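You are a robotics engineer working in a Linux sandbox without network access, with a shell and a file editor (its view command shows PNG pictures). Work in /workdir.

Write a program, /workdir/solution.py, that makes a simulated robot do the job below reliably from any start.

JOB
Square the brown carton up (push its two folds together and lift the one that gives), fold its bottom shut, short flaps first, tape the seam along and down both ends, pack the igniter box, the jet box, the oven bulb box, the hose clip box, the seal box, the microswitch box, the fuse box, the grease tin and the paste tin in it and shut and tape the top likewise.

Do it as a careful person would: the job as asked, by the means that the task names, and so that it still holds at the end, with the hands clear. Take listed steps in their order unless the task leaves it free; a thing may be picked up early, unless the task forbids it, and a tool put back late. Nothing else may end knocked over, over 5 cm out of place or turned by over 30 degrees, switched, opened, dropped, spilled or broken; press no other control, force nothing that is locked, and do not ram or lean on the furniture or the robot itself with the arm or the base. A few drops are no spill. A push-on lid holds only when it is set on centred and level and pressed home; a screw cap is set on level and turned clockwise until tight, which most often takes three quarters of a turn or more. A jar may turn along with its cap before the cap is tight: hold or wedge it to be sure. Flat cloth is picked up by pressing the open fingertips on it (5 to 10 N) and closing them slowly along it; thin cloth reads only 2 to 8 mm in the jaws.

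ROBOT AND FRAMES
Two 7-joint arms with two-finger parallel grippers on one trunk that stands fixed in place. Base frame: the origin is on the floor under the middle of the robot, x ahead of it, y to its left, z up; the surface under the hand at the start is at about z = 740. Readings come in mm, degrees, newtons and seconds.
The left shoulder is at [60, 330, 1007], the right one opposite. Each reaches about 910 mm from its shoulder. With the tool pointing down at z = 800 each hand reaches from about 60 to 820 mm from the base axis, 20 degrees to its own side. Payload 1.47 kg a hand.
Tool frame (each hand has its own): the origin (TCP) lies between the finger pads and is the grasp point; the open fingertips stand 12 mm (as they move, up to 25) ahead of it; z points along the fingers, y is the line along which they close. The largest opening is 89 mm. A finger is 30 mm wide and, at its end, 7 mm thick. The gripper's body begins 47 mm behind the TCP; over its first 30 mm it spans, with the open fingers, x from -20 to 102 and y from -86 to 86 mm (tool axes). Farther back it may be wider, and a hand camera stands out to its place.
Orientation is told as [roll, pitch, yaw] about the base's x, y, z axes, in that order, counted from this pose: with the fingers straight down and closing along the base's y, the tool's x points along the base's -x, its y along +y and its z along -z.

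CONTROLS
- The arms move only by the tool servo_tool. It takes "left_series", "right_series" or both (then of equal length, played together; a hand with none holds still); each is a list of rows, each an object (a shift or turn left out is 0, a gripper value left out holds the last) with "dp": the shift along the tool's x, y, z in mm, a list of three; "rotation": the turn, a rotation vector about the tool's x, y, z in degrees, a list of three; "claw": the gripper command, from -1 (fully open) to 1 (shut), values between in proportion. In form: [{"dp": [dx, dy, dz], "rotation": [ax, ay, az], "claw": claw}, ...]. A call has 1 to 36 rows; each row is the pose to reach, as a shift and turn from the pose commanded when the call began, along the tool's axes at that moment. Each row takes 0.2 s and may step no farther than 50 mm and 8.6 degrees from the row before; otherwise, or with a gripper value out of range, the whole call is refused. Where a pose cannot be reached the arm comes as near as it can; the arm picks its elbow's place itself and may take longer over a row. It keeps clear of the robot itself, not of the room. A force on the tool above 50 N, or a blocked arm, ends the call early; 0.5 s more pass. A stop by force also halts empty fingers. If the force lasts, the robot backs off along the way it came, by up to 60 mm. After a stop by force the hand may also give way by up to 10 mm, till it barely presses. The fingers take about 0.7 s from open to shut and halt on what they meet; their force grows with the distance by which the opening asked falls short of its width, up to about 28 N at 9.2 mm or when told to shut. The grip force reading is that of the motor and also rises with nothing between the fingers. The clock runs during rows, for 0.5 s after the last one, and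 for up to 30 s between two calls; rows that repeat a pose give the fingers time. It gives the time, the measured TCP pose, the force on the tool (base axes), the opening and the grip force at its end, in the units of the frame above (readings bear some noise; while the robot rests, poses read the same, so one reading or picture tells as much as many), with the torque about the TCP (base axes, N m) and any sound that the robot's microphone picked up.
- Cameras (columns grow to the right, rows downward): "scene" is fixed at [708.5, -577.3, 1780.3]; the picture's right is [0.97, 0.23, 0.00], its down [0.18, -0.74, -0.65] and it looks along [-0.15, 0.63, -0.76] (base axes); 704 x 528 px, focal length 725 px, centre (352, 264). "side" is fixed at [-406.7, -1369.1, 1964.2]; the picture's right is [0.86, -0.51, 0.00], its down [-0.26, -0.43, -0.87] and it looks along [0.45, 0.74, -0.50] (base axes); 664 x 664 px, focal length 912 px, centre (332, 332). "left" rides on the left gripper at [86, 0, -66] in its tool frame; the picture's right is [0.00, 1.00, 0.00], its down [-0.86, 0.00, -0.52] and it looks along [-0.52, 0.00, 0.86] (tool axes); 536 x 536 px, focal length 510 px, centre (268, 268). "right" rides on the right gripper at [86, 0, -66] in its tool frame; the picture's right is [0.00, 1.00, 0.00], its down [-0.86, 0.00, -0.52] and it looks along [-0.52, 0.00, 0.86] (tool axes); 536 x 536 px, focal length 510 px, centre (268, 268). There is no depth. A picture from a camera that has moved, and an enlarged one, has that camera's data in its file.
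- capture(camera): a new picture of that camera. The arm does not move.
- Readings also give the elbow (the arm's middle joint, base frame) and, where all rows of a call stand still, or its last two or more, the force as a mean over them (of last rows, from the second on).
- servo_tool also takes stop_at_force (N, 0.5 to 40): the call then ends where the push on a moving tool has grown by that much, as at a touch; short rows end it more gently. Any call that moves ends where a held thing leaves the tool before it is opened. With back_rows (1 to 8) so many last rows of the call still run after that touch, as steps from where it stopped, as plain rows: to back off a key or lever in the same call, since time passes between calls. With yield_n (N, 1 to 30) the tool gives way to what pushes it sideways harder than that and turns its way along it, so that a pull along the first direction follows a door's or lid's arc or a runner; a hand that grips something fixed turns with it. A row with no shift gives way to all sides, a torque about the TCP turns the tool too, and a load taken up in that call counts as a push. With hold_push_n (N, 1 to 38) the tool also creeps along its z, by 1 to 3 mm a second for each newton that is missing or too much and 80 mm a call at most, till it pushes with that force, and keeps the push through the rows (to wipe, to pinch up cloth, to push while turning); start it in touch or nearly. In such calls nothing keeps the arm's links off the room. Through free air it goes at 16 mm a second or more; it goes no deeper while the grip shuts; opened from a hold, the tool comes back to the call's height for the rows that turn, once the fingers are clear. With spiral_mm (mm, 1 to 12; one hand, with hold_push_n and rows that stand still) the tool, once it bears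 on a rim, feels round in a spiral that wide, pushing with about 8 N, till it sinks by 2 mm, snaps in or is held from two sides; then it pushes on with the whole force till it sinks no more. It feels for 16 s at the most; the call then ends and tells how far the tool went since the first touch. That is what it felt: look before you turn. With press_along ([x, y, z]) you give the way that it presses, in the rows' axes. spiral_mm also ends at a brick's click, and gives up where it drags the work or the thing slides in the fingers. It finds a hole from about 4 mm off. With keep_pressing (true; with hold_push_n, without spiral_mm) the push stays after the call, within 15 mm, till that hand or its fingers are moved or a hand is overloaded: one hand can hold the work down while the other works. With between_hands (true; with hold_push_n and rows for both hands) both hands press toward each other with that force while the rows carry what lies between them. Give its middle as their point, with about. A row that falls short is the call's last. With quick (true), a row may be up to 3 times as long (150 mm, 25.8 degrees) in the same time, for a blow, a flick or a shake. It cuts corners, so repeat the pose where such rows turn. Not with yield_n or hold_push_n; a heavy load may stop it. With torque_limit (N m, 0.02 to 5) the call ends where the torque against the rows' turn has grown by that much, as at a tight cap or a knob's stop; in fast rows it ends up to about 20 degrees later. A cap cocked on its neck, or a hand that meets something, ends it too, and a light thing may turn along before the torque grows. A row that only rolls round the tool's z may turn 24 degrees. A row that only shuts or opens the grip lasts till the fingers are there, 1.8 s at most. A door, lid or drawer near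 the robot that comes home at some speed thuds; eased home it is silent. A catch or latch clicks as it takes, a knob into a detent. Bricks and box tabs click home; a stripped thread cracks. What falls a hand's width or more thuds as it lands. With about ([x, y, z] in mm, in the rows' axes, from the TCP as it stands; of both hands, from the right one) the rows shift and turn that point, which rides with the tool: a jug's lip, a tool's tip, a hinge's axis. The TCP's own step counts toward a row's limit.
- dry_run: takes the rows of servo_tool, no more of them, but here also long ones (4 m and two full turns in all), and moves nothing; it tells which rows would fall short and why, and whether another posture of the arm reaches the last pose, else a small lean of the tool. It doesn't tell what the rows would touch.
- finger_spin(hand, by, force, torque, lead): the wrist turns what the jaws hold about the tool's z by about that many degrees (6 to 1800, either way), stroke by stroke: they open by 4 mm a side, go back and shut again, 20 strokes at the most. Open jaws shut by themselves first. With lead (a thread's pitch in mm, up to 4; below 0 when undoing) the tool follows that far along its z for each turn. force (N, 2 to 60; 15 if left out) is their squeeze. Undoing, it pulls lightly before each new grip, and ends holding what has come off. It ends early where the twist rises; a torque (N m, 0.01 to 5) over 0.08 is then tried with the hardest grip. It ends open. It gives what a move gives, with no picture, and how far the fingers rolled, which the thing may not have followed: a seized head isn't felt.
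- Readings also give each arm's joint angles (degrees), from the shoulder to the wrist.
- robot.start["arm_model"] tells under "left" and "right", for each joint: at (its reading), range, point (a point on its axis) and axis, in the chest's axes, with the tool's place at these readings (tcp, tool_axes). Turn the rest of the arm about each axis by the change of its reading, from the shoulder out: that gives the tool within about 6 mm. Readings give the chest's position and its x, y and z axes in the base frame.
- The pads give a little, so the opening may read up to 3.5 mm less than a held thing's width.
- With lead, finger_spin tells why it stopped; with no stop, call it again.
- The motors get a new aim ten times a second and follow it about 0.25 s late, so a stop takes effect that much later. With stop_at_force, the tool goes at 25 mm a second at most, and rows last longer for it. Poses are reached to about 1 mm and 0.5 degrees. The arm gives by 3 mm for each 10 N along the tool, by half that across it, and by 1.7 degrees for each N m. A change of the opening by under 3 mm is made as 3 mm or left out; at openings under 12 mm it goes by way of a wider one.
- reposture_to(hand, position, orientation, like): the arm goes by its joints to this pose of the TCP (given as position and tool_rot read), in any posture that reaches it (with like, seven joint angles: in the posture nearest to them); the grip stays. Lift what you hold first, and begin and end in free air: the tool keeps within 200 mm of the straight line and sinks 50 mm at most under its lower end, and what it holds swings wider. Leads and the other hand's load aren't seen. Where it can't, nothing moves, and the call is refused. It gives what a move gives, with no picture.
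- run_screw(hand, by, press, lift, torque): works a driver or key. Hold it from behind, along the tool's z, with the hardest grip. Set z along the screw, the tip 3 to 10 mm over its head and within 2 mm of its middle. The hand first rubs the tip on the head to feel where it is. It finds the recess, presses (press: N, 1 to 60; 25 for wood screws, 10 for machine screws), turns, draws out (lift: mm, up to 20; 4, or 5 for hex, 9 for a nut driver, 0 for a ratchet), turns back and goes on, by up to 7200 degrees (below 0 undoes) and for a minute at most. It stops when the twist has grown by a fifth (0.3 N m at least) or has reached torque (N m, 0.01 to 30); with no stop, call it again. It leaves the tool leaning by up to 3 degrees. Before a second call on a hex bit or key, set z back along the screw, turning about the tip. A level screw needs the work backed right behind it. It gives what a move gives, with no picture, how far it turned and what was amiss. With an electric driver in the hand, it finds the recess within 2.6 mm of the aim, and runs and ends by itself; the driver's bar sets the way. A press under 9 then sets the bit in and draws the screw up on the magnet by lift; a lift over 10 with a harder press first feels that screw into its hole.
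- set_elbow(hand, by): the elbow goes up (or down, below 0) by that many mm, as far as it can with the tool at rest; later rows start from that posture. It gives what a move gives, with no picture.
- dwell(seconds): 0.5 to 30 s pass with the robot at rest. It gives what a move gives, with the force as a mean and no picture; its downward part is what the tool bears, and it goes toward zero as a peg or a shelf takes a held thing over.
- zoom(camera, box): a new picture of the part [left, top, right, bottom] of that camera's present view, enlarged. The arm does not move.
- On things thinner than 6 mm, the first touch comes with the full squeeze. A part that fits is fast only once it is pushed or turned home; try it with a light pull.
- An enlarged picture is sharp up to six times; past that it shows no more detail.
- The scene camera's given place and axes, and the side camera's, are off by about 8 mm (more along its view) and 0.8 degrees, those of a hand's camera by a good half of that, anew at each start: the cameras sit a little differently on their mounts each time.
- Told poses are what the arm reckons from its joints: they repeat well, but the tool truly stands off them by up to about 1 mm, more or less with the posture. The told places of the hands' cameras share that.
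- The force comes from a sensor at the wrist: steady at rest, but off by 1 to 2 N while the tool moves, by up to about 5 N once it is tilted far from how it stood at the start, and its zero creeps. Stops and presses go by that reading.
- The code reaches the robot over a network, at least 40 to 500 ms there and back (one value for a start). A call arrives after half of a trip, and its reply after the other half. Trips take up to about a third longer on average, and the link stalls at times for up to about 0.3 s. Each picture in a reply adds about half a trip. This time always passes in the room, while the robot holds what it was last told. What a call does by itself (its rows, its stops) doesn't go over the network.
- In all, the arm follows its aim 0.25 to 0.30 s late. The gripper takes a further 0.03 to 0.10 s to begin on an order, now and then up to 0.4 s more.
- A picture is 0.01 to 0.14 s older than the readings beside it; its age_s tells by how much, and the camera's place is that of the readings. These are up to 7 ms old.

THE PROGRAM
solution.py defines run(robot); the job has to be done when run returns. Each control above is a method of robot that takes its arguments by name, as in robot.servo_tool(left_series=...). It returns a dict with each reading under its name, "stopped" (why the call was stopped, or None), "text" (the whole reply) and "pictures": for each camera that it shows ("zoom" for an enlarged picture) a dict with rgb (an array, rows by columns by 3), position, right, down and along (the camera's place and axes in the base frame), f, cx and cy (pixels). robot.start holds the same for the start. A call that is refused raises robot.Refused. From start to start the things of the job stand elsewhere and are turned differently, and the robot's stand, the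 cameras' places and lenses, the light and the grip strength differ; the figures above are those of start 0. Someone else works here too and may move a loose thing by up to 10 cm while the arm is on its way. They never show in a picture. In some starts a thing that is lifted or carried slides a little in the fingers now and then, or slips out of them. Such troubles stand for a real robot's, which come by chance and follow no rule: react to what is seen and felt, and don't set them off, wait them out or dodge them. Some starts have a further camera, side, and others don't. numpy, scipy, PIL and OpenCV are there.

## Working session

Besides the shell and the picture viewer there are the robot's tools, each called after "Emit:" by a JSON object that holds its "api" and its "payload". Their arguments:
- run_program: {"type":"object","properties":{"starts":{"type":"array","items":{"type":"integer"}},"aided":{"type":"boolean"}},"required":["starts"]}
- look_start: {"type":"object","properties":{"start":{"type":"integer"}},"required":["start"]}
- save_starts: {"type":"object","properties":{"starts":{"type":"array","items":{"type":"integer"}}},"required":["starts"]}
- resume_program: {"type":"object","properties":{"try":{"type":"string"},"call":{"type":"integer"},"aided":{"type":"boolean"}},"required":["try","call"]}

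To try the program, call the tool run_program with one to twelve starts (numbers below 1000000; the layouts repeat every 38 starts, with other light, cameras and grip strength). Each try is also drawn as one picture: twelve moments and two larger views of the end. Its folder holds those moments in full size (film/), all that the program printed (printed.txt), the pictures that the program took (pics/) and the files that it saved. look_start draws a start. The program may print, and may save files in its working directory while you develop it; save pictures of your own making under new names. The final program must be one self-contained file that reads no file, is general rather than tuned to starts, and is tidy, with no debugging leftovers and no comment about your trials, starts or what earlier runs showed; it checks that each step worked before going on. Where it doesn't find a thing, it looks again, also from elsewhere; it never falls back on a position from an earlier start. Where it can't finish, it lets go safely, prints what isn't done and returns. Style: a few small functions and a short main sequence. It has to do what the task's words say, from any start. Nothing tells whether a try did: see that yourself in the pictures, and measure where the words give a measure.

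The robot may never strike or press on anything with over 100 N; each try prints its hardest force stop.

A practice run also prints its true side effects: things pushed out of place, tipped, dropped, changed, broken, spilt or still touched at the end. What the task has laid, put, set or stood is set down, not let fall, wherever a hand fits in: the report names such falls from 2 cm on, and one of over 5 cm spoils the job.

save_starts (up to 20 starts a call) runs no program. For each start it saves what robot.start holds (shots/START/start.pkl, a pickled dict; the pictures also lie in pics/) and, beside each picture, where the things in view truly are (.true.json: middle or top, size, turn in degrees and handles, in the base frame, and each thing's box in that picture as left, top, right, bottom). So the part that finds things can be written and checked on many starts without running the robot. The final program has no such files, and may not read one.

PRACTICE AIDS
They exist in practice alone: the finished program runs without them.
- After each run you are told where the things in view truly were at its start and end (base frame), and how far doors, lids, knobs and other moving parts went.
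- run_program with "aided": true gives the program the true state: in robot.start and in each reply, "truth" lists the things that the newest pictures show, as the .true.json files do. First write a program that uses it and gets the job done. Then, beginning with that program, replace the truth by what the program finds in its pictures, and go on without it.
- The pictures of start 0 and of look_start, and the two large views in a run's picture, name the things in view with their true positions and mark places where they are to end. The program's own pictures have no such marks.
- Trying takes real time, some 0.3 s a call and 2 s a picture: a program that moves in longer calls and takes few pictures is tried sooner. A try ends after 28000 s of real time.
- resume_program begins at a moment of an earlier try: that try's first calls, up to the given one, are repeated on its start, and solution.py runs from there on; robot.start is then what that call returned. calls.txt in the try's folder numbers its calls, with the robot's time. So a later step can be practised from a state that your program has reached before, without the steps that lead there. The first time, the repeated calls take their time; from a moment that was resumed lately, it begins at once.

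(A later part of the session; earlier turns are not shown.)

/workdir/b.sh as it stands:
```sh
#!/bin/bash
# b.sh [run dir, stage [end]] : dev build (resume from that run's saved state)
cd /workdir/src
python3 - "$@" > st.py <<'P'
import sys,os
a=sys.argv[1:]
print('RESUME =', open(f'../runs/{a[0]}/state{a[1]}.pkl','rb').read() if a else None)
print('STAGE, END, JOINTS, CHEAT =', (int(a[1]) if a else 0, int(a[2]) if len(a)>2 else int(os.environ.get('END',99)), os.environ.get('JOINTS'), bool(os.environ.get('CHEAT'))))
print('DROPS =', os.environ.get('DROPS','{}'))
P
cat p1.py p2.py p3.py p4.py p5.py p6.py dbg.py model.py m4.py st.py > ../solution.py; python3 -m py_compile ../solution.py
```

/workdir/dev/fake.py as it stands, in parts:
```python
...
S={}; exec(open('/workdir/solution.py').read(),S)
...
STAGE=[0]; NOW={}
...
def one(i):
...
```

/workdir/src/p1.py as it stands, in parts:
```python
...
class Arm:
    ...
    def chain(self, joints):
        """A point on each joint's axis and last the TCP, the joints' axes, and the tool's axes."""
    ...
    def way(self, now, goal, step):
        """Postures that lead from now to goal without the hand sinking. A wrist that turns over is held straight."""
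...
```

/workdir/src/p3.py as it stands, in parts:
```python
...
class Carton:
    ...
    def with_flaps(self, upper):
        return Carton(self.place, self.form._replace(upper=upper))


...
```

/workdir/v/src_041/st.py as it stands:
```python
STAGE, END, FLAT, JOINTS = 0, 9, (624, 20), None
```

View /workdir/v/a.png

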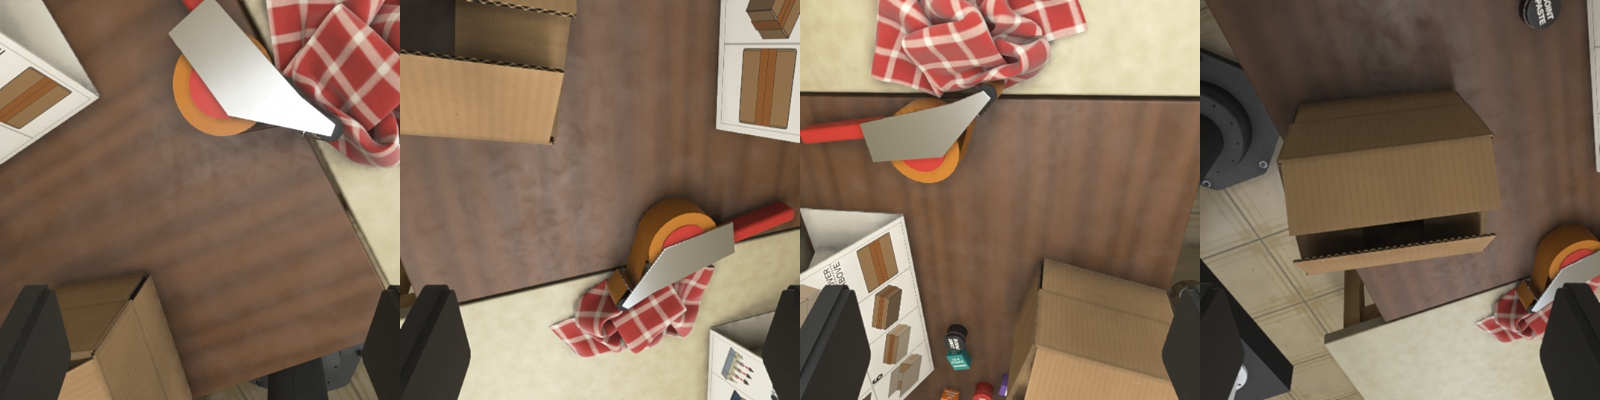

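```bash
cd /workdir/dev && sed -n 1,200p fake.py | grep -n "def \|^class \|^for \|^if " | head -40; grep -n "reposture" ../runs/057_start8/calls.txt | awk '$2>235 && $2<400' | tr '\n' ' ' | cut -c1-700; cat ../runs/057_start8/calls.txt | sed -n 3p; cat xp.sh | head -20
```

```text
7:def step(a,q,p,R):
19:class Fake:
21:    def __init__(s,i,t):
30:    def dwell(s,**k): return dict(s.state)
31:    def set_elbow(s,hand,by):
39:    def reposture_to(s,hand,position,orientation,like):
50:    def who(s):
55:    def report(s,h):
58:    def servo_tool(s,**k):
78:    def capture(s,**k): return dict(pictures=s.start['pictures'],truth=[dict(v,name=n) for n,v in s.t.items() if n in S['ITEMS'] or 'gun' in n])
80:for a in sys.argv[1:]:
84:def say(*a):
89:class FV:
90:    def __init__(s,bot,hand): s.pose=bot.pose(hand)
91:    def find(s,shape,colour,guess,reach,swing): return S['Match'](1.2,NOW['gun'] if len(shape)==4 else NOW['flat'] if STAGE[0]<0 else guess)
93:    def project(s,P):
95:def find_item(view,guesses,reach,swing):
101:def fb(*a): x=_fb(*a); return x
103:def tl(bot,box,end,_t=S['tape_length']):
109:def wk(bot,box,goal,step,*d):
117:def stuck(p,box,_s=S['Packer'].stuck):
123:def layout(i):
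127:def one(i):
137:if __name__=='__main__':
100:100 242.6 s reposture_to 102:102 245.1 s reposture_to 105:105 249.9 s reposture_to 106:106 251.8 s reposture_to 109:109 257.4 s reposture_to 110:110 259.9 s reposture_to 120:120 277.9 s reposture_to 121:121 279.5 s reposture_to 130:130 292.5 s reposture_to 131:131 295.4 s reposture_to 167:167 368.0 s reposture_to 168:168 370.3 s reposture_to 171:171 377.8 s reposture_to 172:172 381.1 s reposture_to 179:179 396.6 s reposture_to 180:180 398.9 s reposture_to 
3 7.7 s reposture_to
#!/bin/bash
# xp.sh rundir stage file : library + an experiment's own run()
cd /workdir; ./b.sh $1 $2; cat $3 >> solution.py
```

```bash
cd /workdir/dev && sed -n 24,60p fake.py | cut -c1-210; sed -n 108,140p fake.py | cut -c1-210
```

```text
        s.arm={h:Arm(s.start,h) for h in ('left','right')}; s.q={h:np.array(s.start[h+'_joint angles'],float) for h in s.arm}; s.w={h:89 for h in s.arm}
        s.pose={h:(np.array(s.state[h+'_position']),Rot.from_euler('xyz',s.state[h+'_tool_rot'],degrees=True).as_matrix()@S['DOWN']) for h in s.arm}
        s.items=[S['Piece'](n,S['ITEMS'][n].size,(*t[n]['centre'][:2],t[n]['yaw'])).solid() for n in S['ITEMS']]
        g=t['red tape gun']; G=S['turned']([0,0,1],g['yaw']); P=lambda x,y:(np.array(g['centre'])+G@[x,y,0])[:2]
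        s.gun=[(*P(34.5,9.5),0,0,0,56,54.5,0),(*P(-94,-18.5),g['yaw'],60,11,45,0,0),(*P(115,-35),g['yaw'],40,28,58,0,0)]
        s.wall=max(465,max(x[1] for x in s.items)+72); s.count=collections.Counter(); s.prev=None
    def dwell(s,**k): return dict(s.state)
    def set_elbow(s,hand,by):
        a=s.arm[hand]; q=s.q[hand]
        for _ in range(60):
            pp,RR,pts,axs=a.fk(q); n=np.linalg.svd(np.vstack([np.cross(axs,pp-pts).T/300,axs.T]))[2][-1]
            z=[a.fk(q+k*3*n)[2][3][2] for k in (-1,1)]; q2=q+3*n*(1 if z[1]>z[0] else -1)
            if max(z)<pts[3][2]+0.15 or (q2<a.lim[:,0]).any() or (q2>a.lim[:,1]).any(): break
            q=step(a,q2,*s.pose[hand])[0]
        s.q[hand]=q; s.report(hand); return dict(s.state)
    def reposture_to(s,hand,position,orientation,like):
        p,R=np.array(position),Rot.from_euler('xyz',orientation,degrees=True).as_matrix()@S['DOWN']
        x=s.worst.setdefault((s.who()[0]+'/fly',hand),collections.defaultdict(lambda:-1e9))
        for q in np.linspace(s.q[hand],like,6):
            pp,RR,pts,_=s.arm[hand].fk(q)
            m=dict(wall=max(pts[3][1]+110,pp[1]+60)-s.wall if hand=='left' else -540-min(pts[3][1],pp[1]),low=1060-pp[2]-15)
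            if hand=='right' and s.who()[0][:7] in('tape_se','lay_gun'): m['inv']=-100*(RR@S['GUN_GRIP'].T)[2,2]
            for a,v in m.items(): x[a]=max(x[a],v)
        s.q[hand]=np.array(like); s.pose[hand]=p,R; s.report(hand)
        if hand[0] in TRACE: SAID.append(f'J FLY {hand[0]} {np.round(like).astype(int).tolist()} e{np.round(pts[3]).astype(int).tolist()} p{np.round(p).astype(int).tolist()}')
        return dict(s.state)
    def who(s):
        f=sys._getframe(1); fr=[]
        while f: fr.append((f.f_code.co_name,f.f_lineno)); f=f.f_back
        names=[n for n,l in fr]; w=[n for n in names if n not in SKIP][0]
        return w+(str(STAGE[0]) if w in ('tumble','find_carton','work','shift','tape_seam') else ''),names
    def report(s,h):
        p,R=s.pose[h]; s.state[h+'_position']=p; s.state[h+'_tool_rot']=Rot.from_matrix(R@S['DOWN']).as_euler('xyz',degrees=True)
        s.state[h+'_joint angles']=list(s.q[h]); s.state[h+'_elbow']=list(s.arm[h].fk(s.q[h])[2][3]); s.state[h+'_grip_width']=s.w[h]+4 if h=='left' else 22
    def servo_tool(s,**k):
        who,names=s.who()
        busy=any(n in names for n in ('take_gun','lay_gun','tape_seam','square_up')) or 'fill' in names and 'work' not in names
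_w=S['work']
def wk(bot,box,goal,step,*d):
    if goal.form.stand!='flat' and step.__name__ in ('tumble','shift'):
        P=np.concatenate([S['put'](S['block']((0,1),(0,1),(0,0),.1)@np.array([p[0,1]-p[0,0],p[0,3]-p[0,0],p[1,0]-p[0,0]])+p[0,0],goal.place) for p in S['carton_shape'](goal.form)])
        g=S['gaps'](P,bot.robot.items*(STAGE[0]<5)+bot.robot.gun).min()
        if g<10: SAID.append(f'{STAGE[0]} CARTON gap {g:.0f}')
    return _w(bot,box,goal,step,*d)
S['work']=wk
S['calibrate']=lambda *a:np.zeros(5); S['true_aim']=lambda b,p:[S['watch'](b,'left',S['put'](0*S['Z'],p),450,t) for t in (-80,100)]; S['balance']=lambda *a:1
def stuck(p,box,_s=S['Packer'].stuck):
    r=_s(p,box); p.n=getattr(p,'n',0)+1
    if p.n==2: S['find_inside'](p.bot,box,'jet box',[]) if 0 else None
    return ['igniter box'] if p.n==2 and S.get('STUCK') else r
S['Packer'].stuck=stuck
S['Bot'].look=lambda bot,hand:FV(bot,hand); S['find_item']=find_item
def layout(i):
    t={}
    for j in (i,i+38,i+76): t={**truth(j),**t}
    return t
def one(i):
    t=layout(i); c=t.get('brown carton'); SAID.clear(); STAGE[0]=-1
    if not c or any(n not in t for n in S['ITEMS']): return i,None,[]
    e=S['heading'](c['yaw']); m=np.array(c['centre'])+75*e
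    g=t.setdefault('red tape gun',dict(centre=m+[10,-270,0],yaw=5))
    NOW.update(flat=np.r_[m[:2],c['yaw']+270],gun=np.r_[g['centre'][:2],g['yaw']],t=t)
    f=Fake(i,t)
    try: S['run'](f)
    except S['Trouble'] as e: SAID.append('TROUBLE '+str(e))
    return i,{k:dict(v) for k,v in f.worst.items()},list(SAID)
if __name__=='__main__':
    W=collections.defaultdict(list); out=open('/workdir/v/fake.txt','w')
    for i,w,said in multiprocessing.Pool(2).imap(one,[int(a) for a in sys.argv[1:] if a.isdigit()] or range(38)):
```

```bash
cd /workdir/dev && cat > gf.py <<'E'
"""records the right arm's flights with the gun: v/flights.pkl"""
import sys,pickle; sys.argv=sys.argv[:1]
import fake,numpy as np
from fake import S
REC=[]
_p=S['Arm'].posture
def posture(a,now,path,up):
    q=_p(a,now,path,up)
    if a.hand=='right' and np.any(up): REC.append((CUR[0],fake.STAGE[0],now.copy(),q.copy(),path,fake.NOW['gun'].copy(),a))
    return q
S['Arm'].posture=posture; CUR=[0]
S['fill']=lambda bot,box,room:box.with_flaps(S['SPREAD'])
for i in (8,13,27,6,10,21,37,11):
    CUR[0]=i; fake.one(i)
A=REC[0][6]
pickle.dump([r[:6] for r in REC],open('/workdir/v/flights.pkl','wb'))
np.set_printoptions(precision=0,suppress=True,linewidth=200)
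for i,st,now,q,path,gun,a in REC:
    if i not in (8,27,13): continue
    W=[now]+list(a.way(now,q,45)); out=[]
    for j in W:
        P,_,T=a.chain(j); G=T@S['GUN_GRIP'].T; out.append(str((P[7]+G@(S['vec'](20,0,0)-S['HANDLE'])).round().astype(int).tolist()).replace(' ','')+'%.1f'%G[2,2])
    print(i,st,gun,now,q,*out)
E
OMP_NUM_THREADS=1 python3 gf.py 2>&1 | tail -14
```

```text
Traceback (most recent call last):
  File "/workdir/dev/gf.py", line 15, in <module>
    A=REC[0][6]
      ~~~^^^
IndexError: list index out of range
```

```bash
cd /workdir/dev && OMP_NUM_THREADS=1 python3 fake.py 8 2>&1 | tail -5 | cut -c1-200; cat ../v/fake.txt | cut -c1-300 | head -5; sed -n 62,66p fake.py | cut -c1-200
```

```text
fold_short_flaps/fly l  wall[1] 27@8
8 5 fold_long_flaps: the long flaps are not under the fingers
8 5 fold_long_flaps: the long flaps are not under the fingers
8 5 fold_long_flaps: the long flaps are not under the fingers
8 5 Stopped, because the carton did not take the form that it should have. Not done: fold its top shut, tape its top
            rows=k.get(h+'_series')
            if not rows: continue
            p0,R0=pp,pR=s.pose[h]; x=s.worst.setdefault((who,h),collections.defaultdict(lambda:-1e9))
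            for r in rows:
                p,R=p0+R0@r['dp'],R0@Rot.from_rotvec(r['rotation'],degrees=True).as_matrix()
```

```bash
cd /workdir/dev && sed -i "s/^S\['work'\]=wk/S['work']=wk; S['Bot'].force=lambda b,h:S['vec'](0,0,10)/" fake.py && OMP_NUM_THREADS=1 python3 gf.py 2>&1 | tail -14
```

```text
8 6 [ 684. -204.   22.] [ -2.   2.  14. 128.  57.   8. -64.] [-17.  19.  11.  85.  42.  74.  87.] [703,-197,987]1.0 [754,-215,1010]0.5 [686,-263,1006]0.0
8 6 [ 684. -204.   22.] [ 99. -59. -50. 117. 142. -59. -27.] [ 66.   4. -55. 127.  64.  11. -69.] [455,-222,1035]0.0 [671,-267,1137]0.5 [703,-197,987]1.0
13 6 [ 546. -291.    5.] [  2. -29.   5. 162.  27.   1. -24.] [-17.  19.  11.  85.  42.  74.  87.] [566,-289,987]1.0 [670,-288,991]0.6 [686,-263,1006]0.0
13 6 [ 546. -291.    5.] [ 99. -59. -50. 117. 142. -59. -27.] [  64.  -29.  -41.  144.  107.  -30. -108.] [455,-222,1035]-0.0 [566,-289,987]1.0
27 6 [ 486. -117.    5.] [ 22. -33.   6. 159. -52.  17.  69.] [-17.  19.  11.  85.  42.  74.  87.] [505,-115,987]1.0 [606,-247,999]0.9 [637,-289,971]0.6 [686,-263,1006]0.0
27 6 [ 486. -117.    5.] [ 99. -59. -50. 117. 142. -59. -27.] [ 160.   54. -119.  158.   59.   20.  -11.] [455,-222,1035]-0.0 [588,-135,977]0.4 [589,-51,984]0.8 [505,-115,987]1.0
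```

```bash
cd /workdir && ./b.sh && cd dev && OMP_NUM_THREADS=1 python3 gf.py 2>&1 | tail -14
```

```text
8 2 [ 684. -204.   22.] [ -2.   2.  14. 128.  57.   8. -64.] [ -5.  28.  10.  62.  38.  77. 104.] [703,-197,987]1.0 [783,-149,1063]0.4 [723,-164,1080]-0.0
8 2 [ 684. -204.   22.] [ 21. -31.  -3. 128.  36.  52. 102.] [  3.   2.   8. 128.  57.   8. -64.] [492,-123,1109]-0.0 [646,-145,1083]0.6 [703,-196,987]1.0
8 6 [ 684. -204.   22.] [ -2.   2.  14. 128.  57.   8. -64.] [ 23.  29. -31.  75.  59.  78.  89.] [703,-197,987]1.0 [778,-202,1003]0.4 [723,-164,1006]0.0
8 6 [ 684. -204.   22.] [121. -55. -56. 111. 129. -57. -11.] [ 90.  15. -83. 125.  78.  22. -76.] [492,-123,1035]0.0 [685,-152,1096]0.5 [703,-197,987]1.0
13 2 [ 546. -291.    5.] [  2. -29.   5. 162.  27.   1. -24.] [-30.  22.  30.  73.  33.  80.  98.] [566,-289,987]1.0 [684,-260,1021]0.6 [686,-260,1080]0.0
13 2 [ 546. -291.    5.] [ -0. -40.  -2. 132.  42.  69.  88.] [  6. -30.  -2. 163.  10.   0. -12.] [455,-219,1109]-0.0 [553,-308,1030]0.6 [566,-289,987]1.0
13 6 [ 546. -291.    5.] [  2. -29.   5. 162.  27.   1. -24.] [-17.  19.  11.  85.  42.  74.  87.] [566,-289,987]1.0 [669,-287,991]0.6 [686,-260,1006]0.0
13 6 [ 546. -291.    5.] [ 99. -58. -50. 117. 143. -58. -28.] [  64.  -29.  -41.  144.  107.  -30. -108.] [455,-219,1035]-0.0 [566,-289,987]1.0
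27 2 [ 486. -117.    5.] [ 22. -33.   6. 159. -52.  17.  69.] [-30.  29.  58.  76.  13.  62. 120.] [505,-115,987]1.0 [639,-127,1009]0.8 [686,-86,1080]0.0
27 2 [ 486. -117.    5.] [ 14. -32.  14. 129.  42.  48. 108.] [ 26. -32.   2. 158. -56.  19.  72.] [455,-45,1109]-0.0 [508,-142,1058]0.5 [533,-163,1036]0.9 [505,-115,987]1.0
27 6 [ 486. -117.    5.] [ 22. -33.   6. 159. -52.  17.  69.] [ 56.  33. -65.  84.  75.  81.  88.] [505,-115,987]1.0 [500,-82,1007]1.0 [672,-195,1053]0.7 [786,-340,1079]0.2 [846,-345,1214]-0.3 [818,-205,1084]-0.1 [686,-86,1006]-0.0
27 6 [ 486. -117.    5.] [122. -39. -58. 111. 138. -46.  -7.] [ 50. -12.   3. 140. 116. -36. -82.] [455,-45,1035]-0.0 [496,-95,1086]0.6 [505,-115,987]1.0
```

```bash
cd /workdir && ls && wc -l src/*.py && cat b.sh && cat src/p4.py
```

```text
__pycache__
b.sh
dev
pics
runs
shots
solution.py
src
start0
v
   67 src/dbg.py
   17 src/m1.py
   59 src/m2.py
   18 src/m3.py
   10 src/m4.py
    1 src/model.py
  394 src/p1.py
  261 src/p2.py
  219 src/p3.py
  178 src/p4.py
  320 src/p5.py
  108 src/p6.py
    3 src/st.py
 1655 total
#!/bin/bash
# b.sh [run dir, stage [end]] : dev build (resume from that run's saved state)
cd /workdir/src
python3 - "$@" > st.py <<'P'
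import sys,os
a=sys.argv[1:]
print('RESUME =', open(f'../runs/{a[0]}/state{a[1]}.pkl','rb').read() if a else None)
print('STAGE, END, JOINTS, CHEAT =', (int(a[1]) if a else 0, int(a[2]) if len(a)>2 else int(os.environ.get('END',99)), os.environ.get('JOINTS'), bool(os.environ.get('CHEAT'))))
print('DROPS =', os.environ.get('DROPS','{}'))
P
cat p1.py p2.py p3.py p4.py p5.py p6.py dbg.py model.py m4.py st.py > ../solution.py; python3 -m py_compile ../solution.py

# ---------------------------------------------------------------- taping

GUN_GRIP = axes(X * sin(46) - Z * cos(46), X)   # at this lean the handle rests against the palm and cannot pivot


def find_gun(bot, guess):
    return seek(bot, "right", "tape gun", gun_shape(), RED + ORANGE, guess, 150, 45, 400)


def gun_grip(place):
    return put(HANDLE + GUN_HEIGHT * Z, place), turned(Z, place[2]) @ GUN_GRIP


def take_gun(bot, place):
    """Grips the gun by its handle and lifts it."""
    pose = gun_grip(place)
    bot.fly(above(dict(right=pose), TABLE + 250), dict(right=shifted(pose, 100 * Z)), dict(right=pose), widths=dict(right=46))
    bot.move(dict(right=shifted(pose, 100 * Z)), step=20)
    match = bot.look("right").find(gun_shape(), RED + ORANGE, place, 15, 6)
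    judge("tape gun", match)  #D
    if match.score < SURE["tape gun"]:
        raise Trouble("the tape gun is no longer where it was")
    pose = gun_grip(vec(*match.place[:2], place[2]))
    bot.move(dict(right=shifted(pose, 50 * Z)), step=15)
    bot.approach(dict(right=pose))
    bot.grip("right", 0)
    log(bot, f"gun {bot.opening('right')} {bot.last['right_grasp_force']}")  #D
    if abs(bot.opening("right") - 22) > 3:
        bot.grip("right", 46)
        raise Trouble("the hand did not close on the gun's handle")
    bot.carrying = "right"
    bot.look("right")  #D
    bot.move(dict(right=shifted(pose, 60 * Z)), step=8)
    bot.move(above(dict(right=pose), TABLE + 250), step=20)


def lay_gun(bot, place):
    pose = gun_grip(place)
    bot.fly(above(dict(right=pose), TABLE + 250), dict(right=shifted(pose, 100 * Z)), dict(right=pose))
    bot.move(dict(right=shifted(pose, 100 * Z)), dict(right=shifted(pose, 30 * Z)), step=20)
    bot.move(dict(right=shifted(pose, -1 * Z)), step=4, stop_at_force=6)
    bot.carrying = None
    bot.grip("right", 46)
    bot.move(dict(right=shifted(pose, 100 * Z)), step=15)


def return_gun(bot, home):
    """Lays the gun back, and looks whether it lies there."""
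    for _ in range(4):
        try:
            if not bot.carrying:
                bot.lift("right")
                place = find_gun(bot, home)
                if np.hypot(*(place - home)[:2]) < 25 and abs(place[2] - home[2]) < 15:
                    return
                take_gun(bot, place)
            lay_gun(bot, home)
        except Slipped:
            bot.grip("right", 46)
    raise Trouble("the tape gun could not be laid back")


def holding(box, top, a, height, tilt):
    """The left hand's pose with a finger on each long flap, astride the seam."""
    return dict(left=placed(box.at(a, 0, top + height), leaning(-box.a, tilt) @ turned(Z, 180), vec(0, 0, tip(70))))


def hold_shut(bot, box, top, a, tilt):
    unloaded = bot.force("left")
    bot.move(holding(box, top, a, 0, tilt), step=8)
    bot.press("left", -Z, 18, unloaded, 0.4)
    log(bot, "held")  #D


def let_go_of_flaps(bot, box):
    bot.move(dict(left=shifted(bot.aim["left"], 45 * Z)), step=6, widths=dict(left=76))
    bot.move(dict(left=shifted(bot.aim["left"], 25 * Z - 170 * box.c)))


def tape_seam(bot, box):
    """Rolls tape up the far end, along the seam and down the near end, and cuts it there."""
    def roller(a, height, pitch, c=0):
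        forward = -Z * cos(pitch) - box.a * sin(pitch)
        gun = np.c_[forward, np.cross(box.c, forward), box.c]
        return dict(right=(box.at(a, c, top + height) + gun @ (HANDLE - ROLLER), gun @ GUN_GRIP))

    top, wall = box.top, HALF_LONG + ROLLER_RADIUS
    aside = [dict(left=shifted(holding(box, top, a, 70, tilt)["left"], -170 * box.c)) for a, tilt in ((80, 20), (-40, 0))]
    bot.fly(above(holding(box, top, 80, 75, 20)), holding(box, top, 80, 0, 20), *aside, holding(box, top, -40, 0, 0),
            widths=dict(left=70))
    bot.move(holding(box, top, 80, 75, 20))
    hold_shut(bot, box, top, 80, 20)
    bot.fly(roller(-wall - 15, 40, 0, 150), roller(-wall, -55, 0), roller(-wall, 9, 0), roller(-40, 9, 18),
            roller(95, 5, 50), roller(wall, -59, 52), roller(wall + 40, -60, 34), roller(wall + 40, 40, 34))
    bot.move(roller(-wall - 15, -10, 0), roller(-wall - 15, -55, 0), step=25, turn=5)
    bot.wait(0.5)
    bot.look("right")  #D
    unloaded = bot.force("right")
    log(bot, "free")  #D
    bot.move(roller(-wall + 4, -55, 0), step=4)
    wall -= 4 + bot.press("right", box.a, 5.4, unloaded, 1.5)
    bot.move(roller(-wall, -8, 0), step=5)
    log(bot, "far top")  #D
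    bot.move(roller(-wall, 0, 0), roller(-wall + 2, 6, 0), roller(-108, 9, 2), roller(-96, 9, 5), step=3)
    log(bot, "on top")  #D
    face = 9 - bot.press("right", -Z, 8, unloaded, 0.35)
    bot.move(roller(-72, face, 5), step=6)
    let_go_of_flaps(bot, box)
    log(bot, "left off")  #D
    bot.move(roller(-40, face - 1, 18), roller(30, face - 4, 40), step=6, turn=4)
    log(bot, "middle")  #D
    bot.move(roller(95, face - 6, 50), step=6, turn=4)
    log(bot, "near")  #D
    bot.move({"left": shifted(holding(box, top, -40, 45, 0)["left"], -170 * box.c)}, holding(box, top, -40, 45, 0),
             widths=dict(left=70))
    hold_shut(bot, box, top, -40, 0)
    wall = HALF_LONG + ROLLER_RADIUS
    bot.move(roller(wall + 2, face - 6, 52), step=3)
    log(bot, "over")  #D
    wall -= 8
    bot.move(roller(wall + 8, -7, 52), roller(wall, -9, 52), roller(wall, -12, 52), step=3)
    log(bot, "round")  #D
    wall -= bot.press("right", -box.a, 6.5, unloaded, 1.0)
    def real():  #D
        p, r = bot.pose("right"); g = r @ GUN_GRIP.T; q = p + g @ (ROLLER - HANDLE) - box.at(0, 0, top)  #D
        return f"real {q @ box.a:.1f} {q[2]:.1f} {np.degrees(np.arctan2(-g[:, 0] @ box.a, -g[2, 0])):.1f}"  #D
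    bot.move(roller(wall, -59, 52), step=5)
    log(bot, "deep " + real())  #D
    for depth in (-59, -50):
        bot.heard = ""
        for pitch in (46, 42, 38, 34):
            blade = (BLADE - ROLLER) @ vec(sin(pitch), cos(pitch), 0) - ROLLER_RADIUS
            bot.move(roller(wall + max(0, blade), depth, pitch), turn=2)
            log(bot, f"cut {pitch} " + real())  #D
            if "snap" in bot.heard:
                break
        bot.move(roller(HALF_LONG + 25, depth, pitch), step=6)
        if "snap" in bot.heard:
            break
        bot.move(roller(HALF_LONG + 25, -50, 42), step=6)
    bot.move(roller(HALF_LONG + 55, -60, 34), step=6)
    log(bot, "off")  #D
    bot.look("right")  #D
    let_go_of_flaps(bot, box)
    bot.park("left")
    bot.move(roller(HALF_LONG + 55, 60, 34), roller(60, 60, 15, 170), step=25, turn=5)


def tape_length(bot, box, end):
    """How far the tape reaches down the near wall (end 1) or the far wall (end -1)."""
    focus = LENS + 260 * SIGHT
    pose = placed(box.at(end * HALF_LONG, 0, box.top - 30), axes(-Z, end * box.a), focus)
    hand = "right" if end > 0 else min(HANDS, key=lambda hand: stretch(hand, pose))
    bot.fly(above({hand: pose}), {hand: eased(hand, pose, focus)}, widths={hand: 89})
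    bot.move({hand: eased(hand, pose, focus)})
    view, depths = bot.look(hand), np.arange(10, 90)
    bot.park(hand)
    on, off = (np.median([view.sample(view.hsv.transpose(2, 0, 1), 1, view.project(box.at(end * HALF_LONG, c, box.top) - depths[:, None] * Z), 0)
                          for c in spots], 0) for spots in ((-12, -6, 0, 6, 12), (-50, -40, 40, 50)))
    say("sat", end, (on[::6] * 100).astype(int), (off[::16] * 100).astype(int))  #D
    return depths[np.argmin(np.r_[on - off > 0.08, False][1:])]


def tape(bot, box, _, gun):
    """Fetches the gun, tapes the seam and lays the gun back. gun is its place, which is kept up to date."""
    gun[:] = find_gun(bot, gun)
    try:
        take_gun(bot, gun)
        tape_seam(bot, box)
    except Trouble as trouble:
        log(bot, f"TROUBLE {trouble}")  #D
        bot.back_off()
        bot.park("left")
        if bot.carrying or isinstance(trouble, Slipped):
            return_gun(bot, gun)
        raise
    return_gun(bot, gun)
```

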